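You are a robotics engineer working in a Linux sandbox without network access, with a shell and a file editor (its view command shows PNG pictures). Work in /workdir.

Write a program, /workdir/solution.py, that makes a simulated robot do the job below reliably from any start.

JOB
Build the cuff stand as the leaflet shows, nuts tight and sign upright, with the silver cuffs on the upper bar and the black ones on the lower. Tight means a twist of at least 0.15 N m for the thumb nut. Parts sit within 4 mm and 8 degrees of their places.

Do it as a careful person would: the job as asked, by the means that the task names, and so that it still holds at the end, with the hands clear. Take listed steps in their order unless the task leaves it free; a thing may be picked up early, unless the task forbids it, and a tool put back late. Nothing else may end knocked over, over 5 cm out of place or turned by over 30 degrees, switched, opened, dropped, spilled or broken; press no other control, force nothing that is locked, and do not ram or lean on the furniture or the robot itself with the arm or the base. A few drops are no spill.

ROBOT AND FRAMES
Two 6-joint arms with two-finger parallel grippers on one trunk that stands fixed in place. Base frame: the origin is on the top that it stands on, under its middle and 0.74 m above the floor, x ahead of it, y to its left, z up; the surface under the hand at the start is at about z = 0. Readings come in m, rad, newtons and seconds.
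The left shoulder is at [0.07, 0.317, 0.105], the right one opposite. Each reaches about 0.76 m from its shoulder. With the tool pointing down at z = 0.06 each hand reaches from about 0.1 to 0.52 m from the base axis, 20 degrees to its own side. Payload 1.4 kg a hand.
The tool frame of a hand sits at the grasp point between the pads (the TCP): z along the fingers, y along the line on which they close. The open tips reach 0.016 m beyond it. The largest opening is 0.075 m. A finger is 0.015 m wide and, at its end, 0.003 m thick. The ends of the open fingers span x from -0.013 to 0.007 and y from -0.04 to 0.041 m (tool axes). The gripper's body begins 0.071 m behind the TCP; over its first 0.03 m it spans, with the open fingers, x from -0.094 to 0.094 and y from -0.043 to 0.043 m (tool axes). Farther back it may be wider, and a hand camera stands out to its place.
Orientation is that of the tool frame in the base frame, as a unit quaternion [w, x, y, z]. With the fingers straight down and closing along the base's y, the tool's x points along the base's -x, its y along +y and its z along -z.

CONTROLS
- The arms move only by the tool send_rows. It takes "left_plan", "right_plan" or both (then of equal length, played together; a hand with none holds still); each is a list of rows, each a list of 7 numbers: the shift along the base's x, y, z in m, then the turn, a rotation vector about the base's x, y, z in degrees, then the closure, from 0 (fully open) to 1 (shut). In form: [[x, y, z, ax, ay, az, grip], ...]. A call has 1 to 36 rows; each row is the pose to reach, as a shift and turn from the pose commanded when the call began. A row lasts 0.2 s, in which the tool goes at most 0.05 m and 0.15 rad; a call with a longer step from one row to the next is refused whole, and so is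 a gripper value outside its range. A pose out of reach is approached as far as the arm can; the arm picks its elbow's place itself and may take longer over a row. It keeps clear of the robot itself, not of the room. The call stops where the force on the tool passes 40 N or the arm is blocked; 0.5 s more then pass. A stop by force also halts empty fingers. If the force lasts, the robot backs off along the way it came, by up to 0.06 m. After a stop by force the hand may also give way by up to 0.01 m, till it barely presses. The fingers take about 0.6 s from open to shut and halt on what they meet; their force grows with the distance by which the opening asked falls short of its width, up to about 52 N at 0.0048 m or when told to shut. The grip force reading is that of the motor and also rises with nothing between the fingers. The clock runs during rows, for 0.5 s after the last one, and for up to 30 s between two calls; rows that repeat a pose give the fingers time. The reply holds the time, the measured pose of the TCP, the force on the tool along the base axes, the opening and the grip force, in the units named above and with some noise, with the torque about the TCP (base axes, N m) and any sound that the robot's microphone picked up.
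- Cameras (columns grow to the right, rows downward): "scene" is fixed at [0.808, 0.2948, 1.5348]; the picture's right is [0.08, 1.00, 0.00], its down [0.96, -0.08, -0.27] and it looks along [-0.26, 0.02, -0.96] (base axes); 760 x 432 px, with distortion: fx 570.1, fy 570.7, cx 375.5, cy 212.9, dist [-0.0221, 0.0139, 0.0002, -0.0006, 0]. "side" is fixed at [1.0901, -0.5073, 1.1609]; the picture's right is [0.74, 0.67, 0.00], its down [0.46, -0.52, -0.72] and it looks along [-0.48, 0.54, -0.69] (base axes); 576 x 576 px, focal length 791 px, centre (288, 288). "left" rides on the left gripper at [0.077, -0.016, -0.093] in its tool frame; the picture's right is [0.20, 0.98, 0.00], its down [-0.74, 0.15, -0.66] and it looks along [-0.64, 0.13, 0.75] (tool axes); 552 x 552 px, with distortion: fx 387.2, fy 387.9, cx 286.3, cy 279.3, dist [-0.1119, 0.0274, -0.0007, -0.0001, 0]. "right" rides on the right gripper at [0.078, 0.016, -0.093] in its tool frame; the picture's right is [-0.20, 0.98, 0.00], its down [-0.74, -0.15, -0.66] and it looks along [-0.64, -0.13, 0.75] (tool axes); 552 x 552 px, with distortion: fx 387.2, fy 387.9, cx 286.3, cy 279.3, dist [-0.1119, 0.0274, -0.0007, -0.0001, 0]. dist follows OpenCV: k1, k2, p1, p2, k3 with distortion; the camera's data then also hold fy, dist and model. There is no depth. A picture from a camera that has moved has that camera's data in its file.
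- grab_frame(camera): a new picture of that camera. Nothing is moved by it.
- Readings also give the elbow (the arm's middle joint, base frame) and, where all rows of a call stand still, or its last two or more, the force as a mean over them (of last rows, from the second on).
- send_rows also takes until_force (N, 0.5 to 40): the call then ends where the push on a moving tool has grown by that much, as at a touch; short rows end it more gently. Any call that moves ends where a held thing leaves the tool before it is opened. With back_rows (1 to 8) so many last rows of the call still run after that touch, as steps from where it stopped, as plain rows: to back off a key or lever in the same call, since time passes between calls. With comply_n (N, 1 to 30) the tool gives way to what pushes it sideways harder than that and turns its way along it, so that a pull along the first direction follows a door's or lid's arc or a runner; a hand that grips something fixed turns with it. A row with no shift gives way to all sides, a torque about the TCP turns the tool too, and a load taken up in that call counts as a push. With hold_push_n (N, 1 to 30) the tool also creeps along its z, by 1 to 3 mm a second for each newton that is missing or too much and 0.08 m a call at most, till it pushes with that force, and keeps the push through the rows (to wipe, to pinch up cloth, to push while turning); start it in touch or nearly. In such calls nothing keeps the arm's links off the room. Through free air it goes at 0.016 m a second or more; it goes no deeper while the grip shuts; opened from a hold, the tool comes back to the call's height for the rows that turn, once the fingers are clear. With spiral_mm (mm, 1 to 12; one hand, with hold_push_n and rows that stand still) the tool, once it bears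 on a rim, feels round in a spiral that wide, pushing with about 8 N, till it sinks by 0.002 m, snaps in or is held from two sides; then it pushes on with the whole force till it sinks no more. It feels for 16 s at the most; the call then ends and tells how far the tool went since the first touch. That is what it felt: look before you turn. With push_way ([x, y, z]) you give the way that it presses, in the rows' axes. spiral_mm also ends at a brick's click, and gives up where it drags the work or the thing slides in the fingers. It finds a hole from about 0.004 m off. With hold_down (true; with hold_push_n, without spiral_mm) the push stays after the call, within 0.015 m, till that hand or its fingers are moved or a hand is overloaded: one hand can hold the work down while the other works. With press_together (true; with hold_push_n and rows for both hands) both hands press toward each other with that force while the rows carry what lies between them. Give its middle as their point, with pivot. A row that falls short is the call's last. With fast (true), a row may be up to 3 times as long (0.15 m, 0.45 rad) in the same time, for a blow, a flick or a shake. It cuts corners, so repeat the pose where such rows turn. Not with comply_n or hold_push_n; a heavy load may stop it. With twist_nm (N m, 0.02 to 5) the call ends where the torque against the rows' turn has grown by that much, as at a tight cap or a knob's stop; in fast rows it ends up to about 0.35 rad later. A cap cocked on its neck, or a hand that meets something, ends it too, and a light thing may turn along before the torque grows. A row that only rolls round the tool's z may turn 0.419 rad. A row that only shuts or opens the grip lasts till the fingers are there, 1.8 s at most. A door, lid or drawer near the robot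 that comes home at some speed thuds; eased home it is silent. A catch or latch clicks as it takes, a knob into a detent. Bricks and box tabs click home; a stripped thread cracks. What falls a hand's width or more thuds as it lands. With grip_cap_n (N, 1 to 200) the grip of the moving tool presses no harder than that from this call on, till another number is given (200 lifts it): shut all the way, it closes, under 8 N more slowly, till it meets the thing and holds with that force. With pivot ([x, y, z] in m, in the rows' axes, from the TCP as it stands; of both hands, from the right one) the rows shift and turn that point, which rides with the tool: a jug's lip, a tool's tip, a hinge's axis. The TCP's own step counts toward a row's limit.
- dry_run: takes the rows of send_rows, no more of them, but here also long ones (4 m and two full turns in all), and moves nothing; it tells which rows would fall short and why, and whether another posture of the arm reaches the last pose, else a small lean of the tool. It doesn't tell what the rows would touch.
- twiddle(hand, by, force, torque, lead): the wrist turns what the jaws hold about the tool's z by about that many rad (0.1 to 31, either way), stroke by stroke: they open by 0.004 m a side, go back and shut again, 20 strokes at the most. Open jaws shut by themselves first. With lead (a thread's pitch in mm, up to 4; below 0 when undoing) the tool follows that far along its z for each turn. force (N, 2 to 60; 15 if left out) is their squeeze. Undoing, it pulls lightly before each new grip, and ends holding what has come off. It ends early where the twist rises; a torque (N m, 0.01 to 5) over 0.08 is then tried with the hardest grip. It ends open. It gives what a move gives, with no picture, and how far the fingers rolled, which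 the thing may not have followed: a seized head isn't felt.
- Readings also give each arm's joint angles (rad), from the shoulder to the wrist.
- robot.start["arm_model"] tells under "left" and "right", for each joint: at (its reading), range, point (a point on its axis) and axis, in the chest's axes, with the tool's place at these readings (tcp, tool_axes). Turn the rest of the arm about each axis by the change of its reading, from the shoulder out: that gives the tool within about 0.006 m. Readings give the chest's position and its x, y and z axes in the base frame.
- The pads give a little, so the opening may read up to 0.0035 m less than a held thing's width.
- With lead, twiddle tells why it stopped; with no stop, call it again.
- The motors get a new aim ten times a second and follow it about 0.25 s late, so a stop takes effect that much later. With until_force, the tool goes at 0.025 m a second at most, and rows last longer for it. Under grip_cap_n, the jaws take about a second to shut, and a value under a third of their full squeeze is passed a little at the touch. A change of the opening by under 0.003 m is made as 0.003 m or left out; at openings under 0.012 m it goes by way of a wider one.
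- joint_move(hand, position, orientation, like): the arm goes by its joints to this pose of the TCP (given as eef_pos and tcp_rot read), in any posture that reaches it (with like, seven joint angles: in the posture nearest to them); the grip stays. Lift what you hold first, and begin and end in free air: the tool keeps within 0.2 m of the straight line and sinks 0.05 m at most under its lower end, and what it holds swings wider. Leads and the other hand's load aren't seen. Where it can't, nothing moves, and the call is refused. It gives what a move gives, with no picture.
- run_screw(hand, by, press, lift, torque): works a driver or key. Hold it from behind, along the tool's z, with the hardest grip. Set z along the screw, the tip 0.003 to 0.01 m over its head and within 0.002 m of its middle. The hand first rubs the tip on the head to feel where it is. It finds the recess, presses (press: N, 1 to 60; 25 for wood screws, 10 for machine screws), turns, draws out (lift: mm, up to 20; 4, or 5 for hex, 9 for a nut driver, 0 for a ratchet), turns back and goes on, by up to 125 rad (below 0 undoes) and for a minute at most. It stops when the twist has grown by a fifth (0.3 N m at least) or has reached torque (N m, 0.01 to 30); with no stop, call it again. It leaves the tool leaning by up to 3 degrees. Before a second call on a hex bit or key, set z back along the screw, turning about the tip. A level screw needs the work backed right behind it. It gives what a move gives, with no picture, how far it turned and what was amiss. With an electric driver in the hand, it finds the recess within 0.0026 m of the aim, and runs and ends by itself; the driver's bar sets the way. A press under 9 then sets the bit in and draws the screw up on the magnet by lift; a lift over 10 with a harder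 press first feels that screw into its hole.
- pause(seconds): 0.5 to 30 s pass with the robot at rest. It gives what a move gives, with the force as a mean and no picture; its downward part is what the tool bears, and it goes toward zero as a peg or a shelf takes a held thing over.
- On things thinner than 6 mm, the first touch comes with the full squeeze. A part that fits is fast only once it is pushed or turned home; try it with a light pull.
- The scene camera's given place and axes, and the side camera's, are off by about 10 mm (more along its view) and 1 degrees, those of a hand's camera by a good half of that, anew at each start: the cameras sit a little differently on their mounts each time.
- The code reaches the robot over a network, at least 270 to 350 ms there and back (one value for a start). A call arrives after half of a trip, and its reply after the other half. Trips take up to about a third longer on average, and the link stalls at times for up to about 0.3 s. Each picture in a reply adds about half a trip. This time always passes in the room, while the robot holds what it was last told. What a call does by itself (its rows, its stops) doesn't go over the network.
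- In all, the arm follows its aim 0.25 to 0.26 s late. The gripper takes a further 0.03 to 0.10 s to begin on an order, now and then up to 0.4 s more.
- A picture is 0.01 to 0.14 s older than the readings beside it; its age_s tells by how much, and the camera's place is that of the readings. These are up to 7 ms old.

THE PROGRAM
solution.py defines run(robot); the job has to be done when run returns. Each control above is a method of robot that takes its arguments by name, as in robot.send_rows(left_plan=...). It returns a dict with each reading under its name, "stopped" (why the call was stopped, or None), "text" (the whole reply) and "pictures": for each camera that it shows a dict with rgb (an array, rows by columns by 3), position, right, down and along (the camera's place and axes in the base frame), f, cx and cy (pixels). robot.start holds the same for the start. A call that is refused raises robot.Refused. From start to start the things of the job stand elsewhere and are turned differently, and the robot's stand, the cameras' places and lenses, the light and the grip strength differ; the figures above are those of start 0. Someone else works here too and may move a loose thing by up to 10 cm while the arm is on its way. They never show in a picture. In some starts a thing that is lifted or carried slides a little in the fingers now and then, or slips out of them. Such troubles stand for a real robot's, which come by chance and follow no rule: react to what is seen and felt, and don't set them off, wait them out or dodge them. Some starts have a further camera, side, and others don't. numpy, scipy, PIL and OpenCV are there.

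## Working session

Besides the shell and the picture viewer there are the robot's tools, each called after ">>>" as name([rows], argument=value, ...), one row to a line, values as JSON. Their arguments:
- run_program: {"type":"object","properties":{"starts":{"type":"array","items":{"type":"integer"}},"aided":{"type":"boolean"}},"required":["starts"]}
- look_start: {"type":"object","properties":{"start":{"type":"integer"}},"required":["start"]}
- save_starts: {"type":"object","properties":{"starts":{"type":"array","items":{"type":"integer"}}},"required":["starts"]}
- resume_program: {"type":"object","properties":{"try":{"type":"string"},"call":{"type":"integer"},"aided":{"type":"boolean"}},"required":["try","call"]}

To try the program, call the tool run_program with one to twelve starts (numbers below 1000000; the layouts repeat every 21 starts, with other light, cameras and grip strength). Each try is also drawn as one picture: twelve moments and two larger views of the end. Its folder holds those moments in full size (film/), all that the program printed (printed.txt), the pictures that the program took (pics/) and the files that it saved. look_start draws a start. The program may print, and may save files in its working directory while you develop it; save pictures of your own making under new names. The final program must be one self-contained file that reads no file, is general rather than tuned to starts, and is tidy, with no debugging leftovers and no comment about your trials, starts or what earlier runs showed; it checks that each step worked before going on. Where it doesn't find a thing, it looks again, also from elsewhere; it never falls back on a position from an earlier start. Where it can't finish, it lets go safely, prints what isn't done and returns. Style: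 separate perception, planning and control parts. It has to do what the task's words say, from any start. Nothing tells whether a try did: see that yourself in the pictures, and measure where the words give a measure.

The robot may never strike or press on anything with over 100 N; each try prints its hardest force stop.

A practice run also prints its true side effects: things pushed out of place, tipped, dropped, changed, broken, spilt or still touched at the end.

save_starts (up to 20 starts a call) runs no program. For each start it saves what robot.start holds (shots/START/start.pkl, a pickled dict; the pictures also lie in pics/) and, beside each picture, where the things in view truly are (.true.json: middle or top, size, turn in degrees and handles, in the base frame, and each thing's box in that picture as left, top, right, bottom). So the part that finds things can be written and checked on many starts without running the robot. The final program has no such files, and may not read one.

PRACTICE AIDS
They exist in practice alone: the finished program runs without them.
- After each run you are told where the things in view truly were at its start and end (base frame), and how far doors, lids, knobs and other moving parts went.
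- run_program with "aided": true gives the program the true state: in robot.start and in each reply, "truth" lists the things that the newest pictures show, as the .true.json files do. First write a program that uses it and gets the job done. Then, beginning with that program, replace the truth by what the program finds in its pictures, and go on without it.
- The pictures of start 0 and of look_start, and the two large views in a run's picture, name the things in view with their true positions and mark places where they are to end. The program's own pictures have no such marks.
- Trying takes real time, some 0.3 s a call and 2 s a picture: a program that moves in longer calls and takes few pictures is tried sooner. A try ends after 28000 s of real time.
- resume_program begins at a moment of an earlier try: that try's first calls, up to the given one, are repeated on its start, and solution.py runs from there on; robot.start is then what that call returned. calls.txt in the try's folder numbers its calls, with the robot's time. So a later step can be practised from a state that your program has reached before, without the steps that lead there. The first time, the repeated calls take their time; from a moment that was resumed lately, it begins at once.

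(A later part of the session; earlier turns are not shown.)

```bash
cd /workdir; cat src/f_planning.py
```

```text
from e3_finding import *  # dev


# ----------------------------------------------------------------------------------------------
# Planning: what is in the way, how to hold a part, where to look from, and how to get there
# ----------------------------------------------------------------------------------------------

Grasp = namedtuple('Grasp', 'T width opening cost')
Plan = namedtuple('Plan', 'cost grasp way')
NO_PLAN = Plan(np.inf, None, None)
JOINT_REACH = np.array([0.45, 0.45, 0.35, 0.25, 0.2, 0.13])
BACK_OFF, LIFT, LET_GO, STROKE_STEP = 0.045, 0.035, 0.009, 6 * DEG
HOLE_OPENING, HOLE_GRIP = 0.069, (TALL_Y - SHORT_Y - HOLE) * MM
OVER_THINGS = 0.085


class Room:
    """The things that the arm has to keep clear of. A lenient room is for checking a move that is under way."""

    def __init__(self, belief, placed, lenient=False):
        self.belief, self.arm, self.stand, self.placed = belief, belief.arm, belief.stand, placed
        self.least = (0.0, -1.5 * MM, 1 * MM) if lenient else (2 * DEG, 0.7 * MM, 4 * MM)
        self.solids = [(solid, inverse(T), carry(T, solid.corners).min(0), carry(T, solid.corners).max(0))
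                       for shape, T in placed for solid in shape.solids]

    def plus(self, placed):
        return Room(self.belief, self.placed + placed)

    def gaps(self, centres, radii, horizon=0.04):
        """For each set of balls, its least distance from anything, the table included."""
        low, high = (centres - radii[:, None]).min(1) - horizon, (centres + radii[:, None]).max(1) + horizon
        gaps = np.minimum(low[:, 2] + horizon, horizon)
        for solid, back, least, most in self.solids:
            near = ((low < most) & (high > least)).all(1)
            if near.any():
                gaps[near] = np.minimum(gaps[near], (solid.distance(carry(back, centres[near])) - radii).min(1))
        return gaps

    def side_gaps(self, kind, poses):
        """For a part lying at each pose, its least distance from the things around it."""
        raised = Room(self.belief, [(shape, shift(z=1) @ T) for shape, T in self.placed if shape is not BOARD.shape])
        return raised.gaps(carry(shift(z=1) @ poses, kind.balls[:, :3]), kind.balls[:, 3])

    def clearances(self, postures, openings, held=None):
        """How far the fingers, and how far all the rest, are from touching anything; and how high the hand is."""
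        tools = self.stand @ self.arm.forward(postures)
        links, thick = self.arm.link_balls(postures)
        links = carry(self.stand, links)
        riders = PALM_BALLS if held is None else np.vstack([PALM_BALLS, held])
        centres, fingers = carry(tools, riders[:, :3]), carry(tools, opened_fingers(openings))
        outer = slice(len(PALM_BALLS) - 3, None)
        own = np.linalg.norm(centres[:, outer, None] - links[:, None, :14], axis=-1) - riders[outer, 3:] - thick[:14]
        rest = np.min([self.gaps(centres, riders[:, 3]), self.gaps(links[:, 3:], thick[3:]), own.min((1, 2)) + 0.01,
                       self.arm.own_gap(postures - self.belief.errors[0]) - 3 * MM], axis=0)
        height = np.minimum((centres[..., 2] - riders[:, 3]).min(1), fingers[..., 2].min(1))
        return self.gaps(fingers, FINGER_BALLS[:, 3]), rest, height

    def postures(self, tools):
        return self.arm.backward(inverse(self.stand) @ tools)

    def joint_strain(self, moves):
        """For each row of tool poses, a cost of coming near the joints' ends."""
        room = self.arm.room(self.postures(moves)).min(-1)
        return np.where(room > self.least[0], 2 * np.exp(-np.abs(room) / (5 * DEG)), np.inf)

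    def space_strain(self, moves, openings):
        """For each row of tool poses, a cost of coming near things."""
        count, length = moves.shape[:2]
        gaps = self.clearances(self.postures(moves).reshape(-1, 6), np.repeat(openings, length))
        fingers, rest, _ = (gap.reshape(count, length).min(1) for gap in gaps)
        strain = 2 * np.exp(-np.maximum(fingers, 0) / (2 * MM)) + 4 * np.exp(-np.maximum(rest, 0) / (6 * MM))
        return np.where((fingers > self.least[1]) & (rest > self.least[2]), strain, np.inf)

    def drop_risk(self, poses):
        """How readily a part that slips at each pose would go over the table's front edge, just beyond the board's."""
        beyond = poses[..., 0, 3] - carry(self.belief.board.T, BOARD.shape.corners)[:, 0].max()
        return np.exp(np.minimum(beyond / (0.04 + 0.3 * np.abs(poses[..., 2, 3])), 1)) + poses[..., 2, 3]

    def hides(self, point, eyes):
        """For each eye, whether something stands between it and the point."""
        line = point + (eyes - point)[:, None] * np.linspace(0.25, 0.9, 14)[:, None]
        return self.gaps(line, np.zeros(14)) < 0.006


def cheapest(floors, extra, enough=12, batch=60):
    """Costs floors + extra(indices), worked out only for the likeliest candidates; else infinite."""
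    costs = np.full(len(floors), np.inf)
    order = np.argsort(floors)[:min(np.isfinite(floors).sum(), 4000)]
    for first in range(0, len(order), batch):
        chosen = order[first:first + batch]
        if (costs <= floors[chosen[0]] + (first > 500) * 10).sum() >= enough:
            break
        costs[chosen] = floors[chosen] + extra(chosen)
    return costs


def best_of(plans):
    """The cheapest of some pairs of a plan and the part that it is for."""
    return min(plans, key=lambda pair: pair[0].cost, default=(NO_PLAN, None))


def taking(tools):
    """The poses on the way to each grasp and up from it."""
    return np.stack([tools @ shift(z=-BACK_OFF), tools @ shift(z=-BACK_OFF / 2), tools @ shift(z=-0.01), tools,
                     shift(z=LIFT) @ tools], axis=-3)


def leaving(way, grasps):
    """The poses that bring a part along its way with each grasp, and the hand back from its end."""
    tools = np.array(way) @ grasps[..., None, :, :]
    return np.concatenate([tools, tools[..., -1:, :, :] @ shifts(z=[-12, -35])], axis=-3)


def view_strain(kind, grasps):
    """For each grasp, a cost of the part's lower end being at the picture's edge, or the part close to the lens."""
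    eyes = grasps @ CAMERA_MOUNT
    rays = unit(kind.shape.corners[:, 2].min() * Z - eyes[:, :3, 3])
    aside = np.arccos((rays * eyes[:, :3, 2]).sum(1))
    return (np.maximum(aside - 26 * DEG, 0) / (8 * DEG)) ** 2 + 5 * np.exp(-kind.shape.distance(eyes[:, :3, 3]) / 0.025)


def laying_strain(kind, grasps, openings, lyings):
    """For each grasp, the cost of the best of the lyings in which the hand comes from above and clears the table."""
    balls = np.concatenate([opened_fingers(openings), np.tile(PALM_BALLS[:, :3], (len(grasps), 1, 1))], axis=1)
    balls, radii = carry(grasps, balls), np.r_[FINGER_BALLS[:, 3], PALM_BALLS[:, 3] + 5 * MM]
    costs = np.full(len(grasps), np.inf)
    for lying, penalty in lyings:
        for up in np.unique(np.round([(lying @ twin)[2] for twin in kind.twins], 5), axis=0):
            clear = ((balls @ up[:3] + up[3] - radii).min(1) > 1.5 * MM) & (grasps[:, :3, 2] @ up[:3] < -0.3)
            costs[clear] = np.minimum(costs[clear], penalty)
    return costs


def imagined(base):
    """For each step on a base at that pose: its ways, and the shapes that stand by then."""
    places, built = {'base': base}, [(BASE.shape, base)]
    for step in LEAFLET:
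        way = places[step.seat] @ step.way
        yield step, [way @ twin for twin in step.kind.twins], built
        places[step.name], built = way[-1], built + [(step.kind.shape, way[-1])]


class Router:
    """Grows a tree of postures from each end till the two meet. Near the ends it needs less margin and height."""
    RAISED = np.array([0, -0.35, 1.35, 0.9, np.pi / 2, 0])

    def __init__(self, room, start, goal, opening, held, margin, height):
        self.room, self.ends, self.opening, self.held = room, np.array([start, goal]), opening, held
        self.margins, self.slopes = np.array([margin, height]), np.array([7.5 * margin, 0.4])
        self.end_gaps = np.minimum(self.gaps(self.ends), self.margins) - [1 * MM, 8 * MM]

    def gaps(self, postures):
        fingers, rest, height = self.room.clearances(postures, np.full(len(postures), self.opening), self.held)
        return np.c_[np.minimum(fingers, rest), height]

    def advance(self, a, b):
        """How far one gets going straight from a to b: b itself, a posture on the way, or None."""
        postures = np.linspace(a, b, int(np.abs(b - a) @ JOINT_REACH / 0.012) + 2)
        away = np.linalg.norm((postures[:, None] - self.ends) * JOINT_REACH, axis=2, keepdims=True)
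        needed = np.minimum(self.margins, (self.end_gaps + self.slopes * away).min(1))
        for first in range(0, len(postures), 24):
            blocked = np.flatnonzero((self.gaps(postures[first:first + 24]) < needed[first:first + 24]).any(1))
            if len(blocked):
                return postures[first + blocked[0] - 2] if first + blocked[0] > 3 else None
        return b

    def guess(self, random, end, width):
        """A posture to try: the end's pose backed off and lifted, or one between the ends and raised."""
        while True:
            if random.random() < 0.35:
                T = self.room.arm.forward(end) @ shift(z=-0.1 * random.random())
                posture = self.room.arm.backward(shift(z=0.12 * random.random()) @ T)
            else:
                posture = end + random.choice([0, 0.25, 0.5]) * (self.ends.sum(0) - 2 * end)
                posture = posture + random.random() * (self.RAISED - posture) * [0, 1, 1, 1, 0.6, 0.3]
            posture = posture + random.standard_normal(6) * random.random() * width / JOINT_REACH
            if self.room.arm.room(posture) > 4 * DEG:
                return posture

    def escape(self, random, end):
        """Small steps from a cramped end, each to where there is more room and the arm is more nearly raised."""
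        path = [end]
        while len(path) < 25:
            steps = path[-1] + np.vstack([np.zeros(6), 0.012 * unit(random.standard_normal((150, 6))) / JOINT_REACH])
            gaps, to_go = self.gaps(steps)[:, 0], np.linalg.norm(((steps - self.RAISED) * JOINT_REACH)[:, 1:], axis=1)
            best = np.argmax(gaps - 0.4 * to_go + 0.1 * np.minimum(self.room.arm.room(steps) - 5 * DEG, 0))
            if best == 0 or gaps[0] > 0.039:
                break
            path.append(steps[best])

    def search(self, random, tries):
        trees = [[[end]] for end in self.ends]

        def grow(tree, aim):
            path = min(tree, key=lambda path: np.linalg.norm((path[-1] - aim) * JOINT_REACH))
            reached = self.advance(path[-1], aim)
            if reached is not None:
                tree.append([*path, reached])
            return reached

        if grow(trees[0], trees[1][0][0]) is trees[1][0][0]:
            return self.ends[1:]
        for k in range(tries):
            reached = grow(trees[k % 2], self.guess(random, self.ends[k % 2], 0.02 + 0.1 * k / tries))
            if reached is not None and grow(trees[1 - k % 2], reached) is reached:
                return self.shortened(trees[0][-1] + trees[1][-1][-2::-1])
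        return None

    def shortened(self, path):
        kept = [0]
        while kept[-1] < len(path) - 1:
            here = kept[-1]
            kept.append(next((k for k in range(len(path) - 1, here + 1, -1)
                              if self.advance(path[here], path[k]) is path[k]), here + 1))
        return np.array(path)[kept[1:]]

    def eased(self, corners, random):
        """Bends a route so that the part in the fingers stays low, and away from the table's edge."""
        path = np.vstack([self.ends[0], corners])
        while len(path) < 4:
            k = np.linalg.norm(np.diff(path, axis=0), axis=1).argmax()
            path = np.insert(path, k + 1, path[k:k + 2].mean(0), axis=0)
        for k in np.resize(np.arange(1, len(path) - 1), 24):
            tries = path[k] + np.vstack([np.zeros(6), random.normal(0, 0.02, (40, 6)) / JOINT_REACH])
            legs = np.linspace(path[[k - 1, k + 1], None], tries, 9)
            lengths = np.linalg.norm((legs[-1] - legs[0]) * np.maximum(JOINT_REACH, 0.3), axis=-1)
            risks = (self.room.drop_risk(self.room.stand @ self.room.arm.forward(legs)).mean(0) * lengths).sum(0)
            better = np.flatnonzero((risks < 0.99 * risks[0]) & (self.room.arm.room(tries) > 4 * DEG))
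            for corner in tries[better[np.argsort(risks[better])]][:9:3]:
                if all(self.advance(corner, end) is end for end in (path[k - 1], path[k + 1])):
                    path[k] = corner
                    break
        return path[1:]


class Planner:
    def __init__(self, belief):
        self.belief, self.arm = belief, belief.arm
        self.random = np.random.default_rng(1)
        self.pools = {}

    def margin(self):
        """The clearance to keep on the way, which is wider as long as the arm's errors are unknown."""
        belief = self.belief
        doubt = belief.spot_doubt(belief.hand, belief.base) if belief.base.state == SURE else 1.0
        return min(0.018 + 1.5 * doubt, 0.039)

    def room(self, *leave_out, lenient=False):
        belief = self.belief
        placed = [(body.kind.shape, belief.where(body)) for body in belief.things()
                  if body.parent is not belief.hand and body not in leave_out]
        return Room(belief, belief.fixtures() + placed, lenient)

    def pool(self, kind, rough=False):
        """Many grasps of a part in which only the pads come near it."""
        if (kind, rough) not in self.pools:
            tools, widths, costs = kind.grasps(self.random, 12000 if rough else 6000, rough)
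            openings = np.minimum(widths + self.random.choice([9, 14, 20], len(widths)) * MM, FULL_OPENING)
            fingers = kind.shape.distance(carry(tools, opened_fingers(widths + 4 * MM))) - FINGER_BALLS[:, 3]
            palm = (kind.shape.distance(carry(tools, PALM_BALLS[:, :3])) - PALM_BALLS[:, 3]).min(1)
            costs = costs + 4 * np.exp(-np.abs(palm) / (4 * MM)) + 2 * np.exp(-(openings - widths) / (6 * MM))
            good = (fingers.min(1) > 1 * MM) & (palm > 3 * MM)
            if kind.rest is not None:
                costs = costs + laying_strain(kind, tools, openings, kind.lyings()[:None if rough else 1])
            costs = costs + view_strain(kind, tools) * (0.3 if rough else 1)
            good &= np.isfinite(costs)
            self.pools[kind, rough] = Grasp(tools[good], widths[good], openings[good], costs[good])
        return self.pools[kind, rough]

    def transfer(self, kind, start, ways, room):
        """The best plan to take a part at start and bring it along one of the ways."""
        pool, ways = self.pool(kind), np.array(ways)
        takes = taking(start @ pool.T)
        usable = np.flatnonzero(np.isfinite(room.joint_strain(takes)))
        usable = self.random.permutation(usable)[:20000 // len(ways)]
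        leaves = np.array([leaving(way, pool.T[usable]) for way in ways])
< truncated lines 278-326 >
...f.way_down(body.kind, grasp._replace(T=inverse(body.T)), self.free_rests(body.kind, room), room)
        if not plan.grasp:
            raise Trouble(f'there is no free place for the {body.name}')
        return plan.way

    def rescue(self, body, later):
        """A plan that brings a part which is hard to get at to a place that is free in the later room."""
        pool, rests = self.pool(body.kind, rough=True), self.free_rests(body.kind, later, 120)
        indices, costs = self.best_grasps(pool, taking(body.T @ pool.T)[None], pool.opening, self.room(body), 60)
        plans = [self.way_down(body.kind, Grasp(*(field[k] for field in pool)), rests, later) for k in indices[::3]]
        return min((plan._replace(cost=plan.cost + cost) for plan, cost in zip(plans, costs[::3])),
                   key=lambda plan: plan.cost, default=NO_PLAN)

    def best_grasps(self, pool, moves, openings, room, count=40):
        """The pool's indices that serve best for one of the stacks of moves, and their costs."""
        floors = pool.cost + room.joint_strain(moves)
        floors = floors + self.random.random(floors.shape)
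        flat, openings = moves.reshape(-1, *moves.shape[2:]), np.tile(openings, len(moves))
        costs = cheapest(floors.ravel(), lambda k: room.space_strain(flat[k], openings[k]), 2 * count)
        costs = costs.reshape(floors.shape).min(0)
        best = np.argsort(costs)[:min(count, np.isfinite(costs).sum())]
        return best, costs[best]

    def free_rests(self, kind, room, count=250):
        """Poses in which a part could lie on a free, handy place of the board."""
        board, tries = self.belief.board.T, 25 * count
        spots = board @ shifts(self.random.uniform(-400, 400, tries), self.random.uniform(-150, 150, tries))
        rests = spots @ turns(Z, self.random.uniform(-np.pi, np.pi, tries)) @ kind.rest
        corners = carry(inverse(board) @ rests, kind.shape.corners)
        reach = np.linalg.norm(rests[:, :2, 3] - self.arm.foot[:2], axis=1)
        rests = rests[(np.abs(corners[..., :2]) < [0.405, 0.155]).all((1, 2)) & (reach > 0.17) & (reach < 0.46)]
        gaps = np.minimum(room.side_gaps(kind, rests), 0.035)
        return rests[np.argsort(-gaps, kind='stable')[:min(count, (gaps > 0.018).sum())]]

    def from_rest(self, kind, indices, costs):
        """For these grasps of the pool, the twins with which they come from above at a part that lies."""
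        twins = np.array(kind.twins)
        which, twin = np.nonzero((kind.rest @ twins @ self.pool(kind).T[indices, None])[..., 2, 2] < -0.5)
        keep = self.random.permutation(len(which))[:120]
        return indices[which[keep]], twins[twin[keep]], costs[which[keep]]

    def regrasp(self, kind, start, ways, room, later):
        """A plan that lays a part down where, in the later room, it can be taken anew for one of the ways."""
        pool, rests = self.pool(kind), self.free_rests(kind, later)
        ways = np.array(ways)[self.random.permutation(len(ways))[:6]]
        sides = [self.from_rest(kind, *self.best_grasps(pool, moves, openings, around, 80)) for moves, openings, around in (
            (taking(start @ pool.T)[None], pool.opening, room),
            (np.array([leaving(way, pool.T) for way in ways]), pool.width + LET_GO, later))]
        best = NO_PLAN
        if not (len(rests) and all(len(indices) for indices, _, _ in sides)):
            return best
        moves = [taking(rests[:, None] @ twins @ pool.T[indices]) for indices, twins, _ in sides]
        floors = [costs + room.joint_strain(move) for (_, _, costs), move in zip(sides, moves)]
        floors[0] += 3 * room.drop_risk(rests)[:, None]
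        for k in np.argsort(floors[0].min(1) + floors[1].min(1))[:40]:
            first, last = (cheapest(floor[k], lambda i: around.space_strain(move[k, i], pool.opening[indices[i]]), 1, 20)
                           for (indices, _, _), move, floor, around in zip(sides, moves, floors, (room, later)))
            if first.min() + last.min() < best.cost:
                index, twin, _ = (field[first.argmin()] for field in sides[0])
                way = np.array([shift(z=LIFT) @ rests[k] @ twin, rests[k] @ twin])
                best = Plan(first.min() + last.min(), Grasp(*(field[index] for field in pool)), way)
        return best

    def take_strain(self, body, room):
        """How hard it is to pick up a part, going by its tenth best grasp."""
        pool = self.pool(body.kind)
        costs = self.best_grasps(pool, taking(body.T @ pool.T)[None], pool.opening, room, 10)[1]
        return costs[-1] if len(costs) == 10 else np.inf

    def stand_strain(self, base):
        """Builds the stand in thought on a base at that pose: how hard the hardest steps would be."""
        bare = self.room(*(body for body in self.belief.things() if body.kind not in (BOARD, HOLDER)))
        costs = []
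        for step, ways, built in imagined(base):
            if step.kind not in (SIGN, NUT):
                pool = self.pool(step.kind)
                moves = np.array([leaving(way, pool.T) for way in ways])
                found = self.best_grasps(pool, moves, pool.width + LET_GO, bare.plus(built), 20)[1]
                costs.append(found[-1] if len(found) == 20 else 10)
        return np.linalg.norm(costs)

    def handy(self, base):
        """Whether the stand can be built with ease on a base at that pose."""
        out = base[:3, 3] - self.belief.foot.T[:3, 3]
        skew = abs(wrap(heading(base[:3, 1]) - heading(out)))
        return (0.215 < np.hypot(*out[:2]) < 0.375 and -60 * DEG < heading(out) < 40 * DEG
                and 15 * DEG < skew < 73 * DEG and self.stand_strain(base) < 10)

    def base_move(self, count=6000):
        """A plan that brings the base to a handy place, slot toward the arm."""
        belief, random = self.belief, self.random
        start, board = belief.base.T, belief.board.T
        room, foot = self.room(belief.base), belief.foot.T[:3, 3]
        bearing, reach = random.uniform(-55, 35, count) * DEG, random.uniform(0.23, 0.36, count)
        skew = random.choice([-1, 1], count) * random.uniform(20, 68, count) * DEG
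        goals = turns(Z, bearing + skew - np.pi / 2)
        goals[:, :3, 3] = np.c_[foot[:2] + reach[:, None] * np.c_[np.cos(bearing), np.sin(bearing)],
                                np.full(count, BOARD_TOP + BASE_HEIGHT)]
        over = (np.abs(carry(inverse(board) @ goals, BASE.shape.corners)[..., :2]) - [0.42, 0.17]).max((1, 2))
        gaps = room.side_gaps(BASE, goals)
        costs = (((np.abs(skew) - 48 * DEG) / (18 * DEG)) ** 2 + ((reach - 0.3) / 0.05) ** 2 + np.maximum(over, 0) / 0.02
                 + np.linalg.norm(goals[:, :2, 3] - start[:2, 3], axis=1) / 0.15 + 3 * np.exp(-np.abs(gaps) / 0.015))
        order = [k for k in np.argsort(costs) if gaps[k] > 0.008 and over[k] < 0.04]
        plans = []
        for k in order[:400]:
            if any(apart(goals[k], plan.way[-1])[0] < 0.03 and apart(goals[k], plan.way[-1])[1] < 0.2 for plan in plans):
                continue
            plan = self.base_carry(start, goals[k], room)
            if plan.grasp:
                plans.append(plan._replace(cost=plan.cost + costs[k] + self.stand_strain(goals[k])))
                if len(plans) == 4:
                    break
        return min(plans, key=lambda plan: plan.cost, default=NO_PLAN)

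    def base_carry(self, start, goal, room):
        """The lowest way for the base, held with a fingertip in each of its holes."""
        best, shares = NO_PLAN, np.linspace(0, 1, 17)
        twist = wrap(heading(goal[:3, 0]) - heading(start[:3, 0]))
        for angle in (twist, twist - np.copysign(2 * np.pi, twist)):
            path = turns(Z, heading(start[:3, 0]) + shares * angle)
            path[:, :3, 3] = goal[:3, 3] + (1 - shares[:, None]) * (start[:3, 3] - goal[:3, 3]) * [1, 1, 0]
            for grasp, shallow in BASE.hole_grasps:
                for lift in (0.015, 0.03, 0.065, 0.08):
                    way = np.array([start, *(shift(z=lift) @ path), goal])
                    tools = np.array([shift(z=0.03) @ start, *way, shift(z=0.03) @ goal])[None] @ grasp
                    cost = room.joint_strain(tools)[0] + lift / 0.03 + shallow
                    if cost < best.cost and room.gaps(carry(way[1:-1], BASE.balls[:, :3]), BASE.balls[:, 3]).min() > 0.01:
                        cost += room.space_strain(tools, [HOLE_OPENING])[0]
                        if cost < best.cost:
                            best = Plan(cost, Grasp(grasp, HOLE_GRIP, HOLE_OPENING, 0), way)
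        return best

    def base_drag(self):
        """A plan that drags the base a little toward the middle of the arm's reach, shut fingertips in one hole."""
        start, room, best = self.belief.base.T, self.room(self.belief.base), NO_PLAN
        for bearing, length in itertools.product(np.arange(-180, 180, 15) * DEG, (0.03, 0.045, 0.06)):
            way = shifts(*np.outer([np.cos(bearing), np.sin(bearing), 0], np.linspace(0, length, 4) / MM)) @ start
            gap = room.side_gaps(BASE, way[1:]).min()
            reach = np.linalg.norm((way[-1] - self.belief.foot.T)[:2, 3])
            for hook in BASE.hooks if gap > 0.006 else []:
                tools = np.array([shift(z=0.03) @ start, *way])[None] @ hook
                cost = abs(reach - 0.27) / 0.01 + 4 * np.exp(-gap / 0.01) + room.joint_strain(tools)[0]
                if cost < best.cost:
                    cost += room.space_strain(tools, [0.0])[0]
                    best = Plan(cost, Grasp(hook, 0, 0, 0), way) if cost < best.cost else best
        if not best.grasp:
            raise Trouble('there is no way to move the base')
        return best

    def nut_stroke(self, nut):
        """The widest clockwise swing of the tool about a nut's centre, and where to come in and out."""
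        post, best = nut.parent, []
        bar = self.belief.where(post) @ shift(z=(post.kind.body + BAR_WIDTH / 2) * MM)
        room = self.room(nut).plus([(BAR.shape, bar @ turn(Z, angle * DEG)) for angle in (-9, 5)])
        heights = post.kind.body + BAR_WIDTH + NUT_HEIGHT / 2 + np.array([1, THREAD])
        centres = shifts(*(carry(self.belief.where(post), heights[:, None] * Z * MM) / MM).T)
        swing = turns(Z, np.arange(2 * np.pi, -2 * np.pi, -STROKE_STEP))
        for tilt in (0, 15, 25, 32, 38, 44):
            tools = swing @ shift(z=0.0047) @ turn(Y, (180 - tilt) * DEG) @ shift(x=0.0003, z=-0.01)
            moves = centres @ tools[:, None]
            good = room.joint_strain(moves) < 1
            good[good] = room.space_strain(moves[good], np.full(good.sum(), 0.036)) < 2.5
            ends = np.flatnonzero(np.diff(np.r_[0, good, 0])).reshape(-1, 2)
            for first, last in ends:
                if min(last - first, 24) > len(best) + 2:
                    spare = max(last - first - 24, 0) // 2
                    best = tools[first + spare:last - spare]
        if len(best) < 5:
            raise Trouble('no room to turn the nut')
        return best, room.joint_strain(centres @ best[:, None] @ shift(z=-0.03)).argmin()

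    def viewpoint(self, point, near, distance, target=None, held=None, along=0.25 * Z, count=900):
        """A posture close to near in which the hand camera sees the point past the fingertips.

        The view keeps to the line along, the more so the longer that vector is."""
        random, room = self.random, self.room()
        tools = (turns(Z, random.uniform(-np.pi, np.pi, count)) @ turns(Y, random.uniform(-70, 15, count) * DEG)
                 @ turn(Y, np.pi))
        rays = unit(np.c_[random.uniform(-0.1, 0.15, count), random.uniform(-0.42, -0.22, count), np.ones(count)])
        ranges = distance * random.uniform(0.9, 1.5, count)
        seen = carry(self.belief.camera.T, rays * ranges[:, None])
        tools[:, :3, 3] = point - np.einsum('nij,nj->ni', tools[:, :3, :3], seen)
        postures, eyes = room.postures(tools), (tools @ self.belief.camera.T)[:, :3, 3]
        floors = (room.joint_strain(tools[:, None]) + 2 * ranges / distance - 8 * np.abs(unit(eyes - point) @ along)
                  + 5 * np.linalg.norm((np.nan_to_num(postures) - near) * JOINT_REACH, axis=1))
        others, margin = self.room(target), self.margin()

        def extra(k):
            fingers, rest, height = room.clearances(postures[k], np.full(len(k), self.belief.opening), held)
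            clear = (np.minimum(fingers, rest) > margin) & (height > OVER_THINGS + margin / 2)
            return np.where(clear, 3.0 * others.hides(point, eyes[k]), np.inf)

        costs = cheapest(floors, extra, 1)
        if not np.isfinite(costs).any():
            raise Trouble('there is no place to look from')
        return postures[costs.argmin()]

    def beside(self, T, body, seat):
        """A free pose to the side of T, from which the camera sees the seat that the held body hides at T; else T."""
        belief, room, across, best = self.belief, self.room(), unit(T[:3, 1] * [1, 1, 0]), (0.0, T)
        points = carry(belief.where(seat), seat.kind.shape.points[::10])
        eye = (inverse(body.T) @ CAMERA_MOUNT)[:3, 3]
        for aside, lift in itertools.product((0.045, -0.045, 0.06, -0.06, 0.075, -0.075), (0, 0.012)):
            line = shifts(*np.outer(aside * across + lift * Z, np.linspace(1, 0, 6)) / MM) @ T
            if np.isfinite(room.joint_strain(line[None])[0]):
                gaps = np.minimum(*room.clearances(room.postures(line), np.full(6, belief.opening), body.balls)[:2])
                hidden = body.kind.shape.blocks(carry(inverse(line[0] @ body.T), points), eye, 0).mean()
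                merit = min(gaps[0], 0.02) / 0.02 + min(1 - hidden, 0.7) - abs(aside)
                if gaps.min() > 0.003 and gaps[0] > 0.005 and merit > best[0]:
                    best = merit, line[0]
        return best[1]

    def route(self, start, goal, opening, held=None):
        """Postures that lead from start to goal: high up and well clear of everything, where there is room."""
        room, wide = self.room(), self.margin()
        router = Router(room, start, goal, opening, held, wide, OVER_THINGS)
        corners = router.search(self.random, 100)
        if corners is None:
            out, into = (router.escape(self.random, end) for end in (start, goal))
            for margin, height, tries in ((wide, OVER_THINGS, 100), (0.7 * wide, 0, 200), (0.4 * wide, 0, 400)):
                corners = Router(room, out[-1], into[-1], opening, held, margin, height).search(self.random, tries)
                if corners is not None:
                    break
            else:
                raise Trouble('there is no free way for the arm')
            narrow = Router(room, start, goal, opening, held, 0.75 * wide, height)
            corners = narrow.shortened([*out, *corners[:-1], *into[::-1]])
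        return corners if held is None else router.eased(corners, self.random)
```

```bash
cd /workdir; sed -n 276,328p src/f_planning.py; cat dev/st.sh; bash dev/st.sh 44_31 "sign" | cut -c1-200 | head -120
```

```text
        usable = self.random.permutation(usable)[:20000 // len(ways)]
        leaves = np.array([leaving(way, pool.T[usable]) for way in ways])
        floors = pool.cost[usable] + room.joint_strain(takes[usable]) + room.joint_strain(leaves)

        def extra(chosen):
            way, k = np.unravel_index(chosen, floors.shape)
            strain = room.space_strain(takes[usable[k]], pool.opening[usable[k]])
            go = np.isfinite(strain)
            if go.any():
                strain[go] += room.space_strain(leaves[way[go], k[go]], pool.width[usable[k[go]]] + LET_GO)
                strain[go] += 2 * room.hides(start[:3, 3], (takes[usable[k[go]], 0] @ CAMERA_MOUNT)[:, :3, 3])
            return strain

        costs = cheapest(floors.ravel(), extra, 3)
        if not np.isfinite(costs).any():
            return NO_PLAN
        way, k = np.unravel_index(costs.argmin(), floors.shape)
        return Plan(costs.min(), Grasp(*(field[usable[k]] for field in pool)), ways[way])

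    def can_take(self, body, grasp):
        room, moves = self.room(body, lenient=True), taking(self.belief.where(body) @ grasp.T)[None]
        return np.isfinite(room.joint_strain(moves)[0]) and np.isfinite(room.space_strain(moves, [grasp.opening])[0])

    def way_for(self, body, ways):
        """The best of the ways for the part as it sits in the fingers."""
        room, moves = self.room(lenient=True), np.array([leaving(way, inverse(body.T)) for way in ways])
        openings = np.full(len(moves), min(self.belief.opening + LET_GO, FULL_OPENING))
        costs = cheapest(room.joint_strain(moves), lambda k: room.space_strain(moves[k], openings[k]), 1)
        if not np.isfinite(costs).any():
            raise Trouble(f'there is no way for the {body.name} as it sits in the fingers')
        return ways[costs.argmin()]

    def way_down(self, kind, grasp, rests, room):
        """The best plan to lay a part down at one of the rests: level, or else as little askew as the grasp allows."""
        best, twins = NO_PLAN, np.array(kind.twins)
        opening = np.array([min(grasp.width + LET_GO, FULL_OPENING)])
        for lying, penalty in kind.lyings():
            upright = twins[np.argsort((lying @ twins @ grasp.T)[:, 2, 2])[:2]]
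            ends = (rests[:, None] @ inverse(kind.rest) @ lying @ upright).reshape(-1, 4, 4)
            if len(ends) and penalty < best.cost and (lying @ upright[0] @ grasp.T)[2, 2] < -0.2:
                moves = taking(ends @ grasp.T)
                floors = penalty + room.joint_strain(moves) + 3 * room.drop_risk(ends)
                costs = cheapest(floors, lambda k: room.space_strain(moves[k], opening.repeat(len(k))), 1)
                if costs.min() < best.cost:
                    best = Plan(costs.min(), grasp, np.array([shift(z=LIFT), pose()]) @ ends[costs.argmin()])
        return best

    def lay_down(self, body, grasp):
        """A way to a free place for the part in the fingers."""
        room = self.room(lenient=True)
        plan = self.way_down(body.kind, grasp._replace(T=inverse(body.T)), self.free_rests(body.kind, room), room)
        if not plan.grasp:
            raise Trouble(f'there is no free place for the {body.name}')
#!/bin/bash
# dev/st.sh run_start "step name" : that step's log, compact
f=$(ls -d /workdir/runs/0*${1%_*}_start${1#*_})/log.txt
awk -v p="==== STEP $2" '$0==p{on=1;next} /^==== STEP/{on=0} on' $f | grep -v "^  File\|^    [a-z~(]\|see fingers\|^Traceback\|^a_geo\|^      *[~^]" | sed -E 's/ +/ /g; s/None share/sh/; s/share/sh/; s/; the commanded pose.*//; s/trail //; s/\[ /[/g; s/ \]/]/g' | cut -c1-${W:-150}
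direct 0.26749207366238376
 > 20 rows t 202.9 [0.7 2. 2.1] [-0.1 -0.1 -0.3 -0.1 0.2 -0.6] F [-0.3, 1.0, 1.5] T [0.02, -0.01, -0.02] w 0.023 0.0
 PIC 62
 see base True sh 0.87 n 84 off [4.1 -0.6 -0.7 -0.1 -0.7 -0.2] sd [1. 1. 0.6 0.2 0.2 0.2]
 see (tight) sh 0.73 n 97 off [-0.2 1.8 -0.5 0.5 0. 0.1] 
 tone sign [0.52 0.06 -0.04] 1.5
 see sign True sh 0.99 n 97 off [-4.6 1.8 0.1 0.6 -0.2 0.] sd [0.7 0.6 0.7 0.4 0.4 0.2]
 > 4 rows t 207.1 [-0.5 1.4 1.5] [-0.2 0.2 -0.6 0.6 0.1 -0.3] F [-0.3, 1.1, 1.9] T [-0.03, 0.06, -0.03] w 0.023 0.1
 > 2 rows t 208.3 [-0.7 0.4 -0.8] [-0.1 0.2 -0.1 0.2 -0.1 -0.2] F [4.4, 3.3, 1.4] T [0.03, 0.05, -0.03] w 0.023 0.0
 > 4 rows t 209.9 [0.1 -0.1 -0.4] [0. 0.1 -0.1 0.1 0. 0.2] F [-0.1, 0.5, 2.3] T [0.04, 0.04, 0.03] w 0.023 0.1
 > 2 rows t 212.3 [0. -0.8 -1.5] [0.1 0.1 0.2 -0.2 0. 0.3] F [0.3, 0.7, 0.3] T [0.02, -0.01, -0.03] w 0.0022 33.2
 > 5 rows t 214.1 [0.9 0.2 -2.2] [0. 0.3 0. -0.2 0. 0.2] F [-0.6, 0.3, -3.2] T [0.03, -0.04, 0.02] w 0.0022 33.2
 PIC 68
 see base True sh 0.84 n 87 off [1.1 0.9 0. 0.2 -0.2 0.1] sd [0.8 0.8 0.6 0.2 0.2 0.2]
 tone sign [0.47 0.08 -0.02] 0.8
 see sign True sh 0.99 n 56 off [3.2 0.2 1.4 -0.2 0.3 0.1] sd [1. 0.5 1.3 1. 1.8 1.]
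 > 30 rows t 222.7 [-0.8 -0.6 0.5] [0.1 -0.1 0. 0.1 0.1 0.6] F [5.4, -0.2, 1.6] T [-0.01, 0.07, 0.04] w 0.0022 33.6
 PIC 71
 see base True sh 0.95 n 146 off [-1.2 1.2 0.5 0.2 0.2 0.] sd [0.8 0.7 0.5 0.2 0.2 0.2]
 tone sign [-0.14 0.13 0.04] 1.4
 see sign True sh 0.98 n 56 off [0.5 0.1 0.5 -0.2 -0.2 0.] sd [0.6 0.3 1.1 0.3 1. 0.3]
 > 3 rows t 226.5 [-0.7 0.1 1.8] [-0.2 -0. -0.4 0.6 -0.4 -0.1] F [-0.7, -0.6, 1.5] T [-0.07, 0.08, 0.03] w 0.0022 33.9
 > 2 rows t 227.7 [-0.7 0.2 -1.3] [-0. -0. 0.3 -0.3 -0. 0.1] F [1.8, -0.8, 1.8] T [-0.05, 0.1, -0.01] w 0.0022 33.0
 > 2 rows t 229.0 [0.7 0.5 -0.4] [-0.1 -0. 0.1 -0.3 0.1 0.] F [-2.6, 1.0, -1.4] T [-0.06, 0.02, 0.0] w 0.0022 32.8
 PIC 75
 see base True sh 0.95 n 133 off [-1.4 1. 0.2 0.1 0.2 0.2] sd [0.7 0.5 0.4 0.1 0.2 0.1]
 tone sign [-0.09 0.13 0.05] 1.3
 see sign True sh 0.97 n 32 off [0. 0.1 0.3 -0.2 0.1 0.] sd [0.6 0.2 1.1 0.2 0.9 0.3]
off [-1.78 -0.77 -3.22] [-0.14 -0.21 -0.07]
 > 2 rows t 231.4 [0.6 0.2 -0.3] [-0.1 -0. 0.1 -0.2 -0.1 -0.1] F [4.0, -1.6, 0.9] T [-0.04, 0.04, -0.01] w 0.0022 33.6
 PIC 77
 see base True sh 0.94 n 134 off [-0.9 0.4 0.2 -0. 0.1 0.1] sd [0.6 0.4 0.4 0.1 0.1 0.1]
 tone sign [-0.1 0.13 0.05] 1.4
 see sign True sh 0.97 n 32 off [0.1 0.1 0.3 -0.1 0. 0.] sd [0.6 0.2 1. 0.2 0.8 0.2]
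off [-2.1 -0.5 -3.17] [-0.11 -0.17 0.03]
 > 2 rows t 233.8 [0.6 -0. -0.2] [-0. 0.1 -0. -0.1 -0. -0.1] F [2.5, -1.0, 1.1] T [0.01, -0.01, 0.01] w 0.0022 33.0
 PIC 79
 see base True sh 0.94 n 134 off [-0.6 0.2 0.2 -0. 0.1 0.1] sd [0.6 0.4 0.4 0.1 0.1 0.1]
 tone sign [-0.1 0.13 0.05] 1.4
 see sign True sh 0.97 n 32 off [0.1 0.1 0.3 -0.1 -0.1 0.] sd [0.6 0.2 1. 0.2 0.8 0.2]
off [-2.14 -0.49 -3.21] [-0.1 -0.13 0.01]
 > 4 rows t 237.1 [1.3 -0.9 4.3] [0.1 -0.4 -0.7 0.6 -0.1 0.1] F [1.0, -1.3, 10.8] T [0.11, 0.32, 0.0] w 0.0022 32.0
entered 0.0 0.0 [1.59 0.16 4.28]
 > 3 rows t 238.5 [0.7 -0.5 -1.2] [0.1 0.1 0.2 -0.4 0. 0.1] F [-0.1, 0.3, -3.0] T [-0.09, -0.05, 0.03] w 0.0022 31.5
 > 2 rows t 239.8 [1.1 0.1 0.1] [0.1 0.3 -0.3 0. 0.1 -0.1] F [1.0, 0.0, 0.8] T [-0.03, 0.04, -0.01] w 0.0022 31.7
 > 2 rows t 241.0 [1. 0.1 0.1] [0.2 0.2 -0.2 0. 0.3 -0.1] F [2.5, 0.1, 0.7] T [-0.03, 0.03, -0.04] w 0.0022 31.6
 > 2 rows t 242.2 [-0. 1. 0.2] [-0.1 -0.3 0.2 -0.1 0.3 0.] F [3.5, -0.4, 1.5] T [0.04, 0.06, -0.01] w 0.0022 31.6
 PIC 85
 see base True sh 0.94 n 133 off [-0.5 -0.1 0.2 -0.1 0.1 0.1] sd [0.7 0.5 0.4 0.1 0.2 0.1]
 tone sign [-0.11 0.13 0.05] 1.4
 see sign True sh 0.91 n 57 off [-0.2 0.1 0.1 0.1 0.6 0.] sd [0.6 0.2 1. 0.2 0.7 0.2]
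off [-3.37 0.27 -2.83] [0.17 -0.01 0.08]
 > 2 rows t 244.6 [0. 1.2 0.1] [-0. -0.2 0.2 -0.1 0.4 0.] F [3.8, -0.8, 1.1] T [0.0, 0.01, -0.03] w 0.0022 31.6
 > 2 rows t 245.9 [-0.4 0.8 0.1] [0. -0.2 0.2 -0.1 0.3 0.1] F [2.5, -0.7, 0.6] T [0.03, 0.04, 0.0] w 0.0022 31.2
 > 2 rows t 247.1 [-0.3 0.5 -0.1] [0.1 -0.2 0.2 -0.1 0.3 0.] F [-2.2, 0.8, -1.3] T [0.07, 0.0, 0.0] w 0.0022 32.0
 PIC 89
 see base True sh 0.95 n 133 off [-0.1 -0.4 -0. -0.1 0.1 -0.1] sd [0.6 0.4 0.4 0.1 0.1 0.1]
 tone sign [-0.12 0.13 0.05] 1.4
 see sign True sh 0.92 n 55 off [-0.1 0.1 0.1 0.1 0.5 0.] sd [0.6 0.2 1. 0.2 0.7 0.2]
off [-3.56 0.18 -3.03] [0.27 -0.03 0.03]
 > 2 rows t 249.5 [0.2 0.4 0.1] [0.2 0. -0. -0. 0.4 0.1] F [-3.8, 1.0, -1.4] T [0.09, -0.08, 0.01] w 0.0022 31.9
 PIC 91
 see base True sh 0.95 n 133 off [-0.2 -0.3 0. -0.1 0.1 -0.1] sd [0.6 0.4 0.4 0.1 0.1 0.1]
 tone sign [-0.12 0.13 0.05] 1.4
 see sign True sh 0.91 n 57 off [-0.1 0.1 0.1 0.1 0.5 0.] sd [0.6 0.2 1. 0.2 0.7 0.2]
off [-3.12 0.2 -3.02] [0.23 0.1 0.07]
 > 4 rows t 252.4 [2.2 -0.1 2.3] [0.2 -0.1 -0.5 0.1 0.5 0.1] F [2.9, -0.4, 11.5] T [0.26, 0.25, 0.0] w 0.0022 31.5
entered 0.0 -1.4 [1.74 1.34 2.23]
 > 3 rows t 253.8 [1.4 0.3 6.3] [0.1 -0.8 -0.8 0.8 0.4 0.2] F [0.0, -0.7, 23.2] T [0.1, 0.14, 0.0] w 0.0022 31.7
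 PIC 94
 see base True sh 0.95 n 132 off [-2.9 -0.6 -2.7 -0.5 0.7 0.] sd [0.7 0.5 0.4 0.1 0.1 0.1]
 see (tight) sh 0.56 n 28 off [0. 0.1 -0.1 0.2 0.2 -0.] 
 tone sign [-0.19 0.12 0.05] 1.7
 see sign True sh 0.99 n 30 off [0.8 0.2 2.2 0.3 5.6 -0.1] sd [0.6 0.2 1. 0.2 0.7 0.2]
home [1.34 1.31 4.3]
 > 5 rows t 256.8 [3.6 -0.1 7.1] [0.1 -0.5 -1.2 0.7 0.4 0.3] F [-1.6, -0.6, 27.6] T [0.08, 0.04, 0.03] w 0.0022 31.1
 PIC 96
 see base False sh 0.33 n 130 off [-0.4 -0.6 -0.3 -0.1 0.1 0.1] sd [0.7 0.6 0.5 0.1 0.2 0.1]
 tone sign [-0.23 0.12 0.06] 2.0
 see sign True sh 0.78 n 29 off [-1. 0.3 1.9 0.1 1.7 0.1] sd [2.9 0.3 2.8 0.3 3.4 0.3]
home [-2.41 0.51 0.73]
 > 3 rows t 259.5 [2.6 -0.2 6.1] [0.1 -0.8 -0.7 0.4 0.4 0.4] F [-4.9, 2.2, 21.9] T [-0.01, -0.17, 0.05] w 0.0022 31.6
 > 2 rows t 261.8 [-1.1 -0.5 0.6] [-0.1 -0.5 0.3 -0.1 -0.3 0.2] F [-0.1, -1.4, 1.7] T [0.04, 0.04, 0.03] w 0.0123 0.0
 > 5 rows t 263.6 [-0.9 0.2 -0.9] [-0.3 -0.4 0.5 -0.4 -0.4 0.] F [1.1, -1.6, -0.8] T [0.02, -0.02, 0.09] w 0.0123 0.1
 PIC 100
 see base True sh 0.94 n 137 off [-0.6 1.1 0.4 0.1 0. 0.2] sd [0.8 0.7 0.5 0.2 0.2 0.2]
 see (tight) sh 0.55 n 79 off [0.4 0.3 0.2 0.3 -0. 0.5] 
 tone sign [-0.19 0.12 0.02] 1.1
 see sign True sh 0.81 n 81 off [2.4 0.5 3. -0.1 6.2 0.3] sd [0.8 1. 0.4 3. 0.3 0.6]
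fitted [1.87 0.4 3.26 -0.18 6.15 0.3]
 > 13 rows t 268.6 [-0.1 -0. 0.3] [-0.2 -0.1 0. -0.1 -0.2 0.2] F [-1.3, 0.2, 0.2] T [-0.04, -0.03, 0.04] w 0.0232 0.0
 PIC 103
 see base True sh 0.92 n 163 off [-0.1 0.2 0.3 0. 0. 0.] sd [0.8 0.7 0.4 0.1 0.2 0.2]
 tone sign [0.11 0.09 -0.02] 0.2
 see sign True sh 0.87 n 83 off [-2. -0.4 1.1 0.1 0.5 0.] sd [5.3 0.6 3. 0.5 1.6 0.4]
 > 4 rows t 272.9 [-0.4 -0.1 1.1] [-0. 0.2 -0.4 0.6 -0.1 -0.1] F [-0.8, 1.1, 2.0] T [-0.01, 0.01, 0.0] w 0.0232 0.0
 > 4 rows t 274.5 [-0.4 -0.5 1.7] [0. 0. -0.4 0.6 -0.2 -0.2] F [-0.6, 0.7, 2.5] T [-0.05, 0.04, 0.01] w 0.0232 0.0
 > 2 rows t 276.9 [0.5 0.3 0.4] [-0. 0.1 -0.2 0.2 -0. -0.3] F [0.1, 0.9, -0.3] T [-0.06, 0.08, -0.03] w 0.0022 32.7
 PIC 107
 see base True sh 0.95 n 132 off [-0.5 0.4 0.3 0. 0. 0.] sd [0.7 0.6 0.4 0.1 0.2 0.1]
 tone sign [-0.14 0.13 0.05] 1.5
 see sign True sh 0.89 n 34 off [0.7 0.6 2. -0. 1.9 1.1] sd [2.1 0.6 1.6 1. 1.2 1.]
 > 7 rows t 280.3 [1.8 -0.2 6.3] [-0. -0.9 -0.6 0.4 0.1 0.5] F [-1.0, -1.2, 20.8] T [0.16, 0.22, 0.1] w 0.0022 31.3
 PIC 109
 see base True sh 0.95 n 148 off [-1.5 0.7 -1. -0.1 0.3 0.2] sd [0.7 0.6 0.5 0.1 0.2 0.1]
 see (tight) sh 0.56 n 30 off [-0.4 0. 0.1 0.4 0.4 0.1] 
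 tone sign [-0.32 0.13 0.06] 2.7
 see sign True sh 0.94 n 31 off [1. 0.2 4.4 0.2 5.5 0.1] sd [1.9 0.3 1.4 0.3 1.1 0.3]
home [1.06 0.19 5.66]
 > 5 rows t 283.3 [2.2 -1.5 7.1] [0.1 -1. -0.7 0.4 -0.1 0.7] F [-3.5, 0.4, 26.3] T [0.05, 0.13, 0.04] w 0.0022 30.7
 PIC 111
 see base False sh 0.35 n 143 off [-0.2 -0.4 -0.2 -0.1 0. 0.1] sd [0.7 0.6 0.5 0.1 0.2 0.1]
 tone sign [-0.34 0.12 0.06] 2.6
 see sign True sh 0.70 n 30 off [-1. 0.2 1.5 0.1 1.2 0.1] sd [3.4 0.3 2.6 0.3 3.5 0.3]
home [-1.01 -0.39 0.79]
 > 3 rows t 286.0 [2.8 -1.2 6.1] [0. -0.6 -0.8 0.3 -0.2 0.6] F [-5.5, -0.8, 18.9] T [0.02, 0.02, 0.08] w 0.0022 30.5
 > 2 rows t 288.3 [-0.3 0.1 0.6] [-0.1 0. -0.2 0.3 -0.1 0.] F [-0.6, 0.6, 1.1] T [0.02, 0.01, 0.02] w 0.0123 0.1
 > 5 rows t 290.1 [-0.2 0.9 -1.2] [-0.1 0. 0.2 -0.2 0.2 0.1] F [0.3, -0.8, -2.7] T [0.06, -0.07, 0.03] w 0.0123 0.1
 PIC 115
 see base True sh 0.94 n 148 off [0.2 0.8 0.5 0. -0. 0.1] sd [0.8 0.7 0.5 0.2 0.2 0.2]
```

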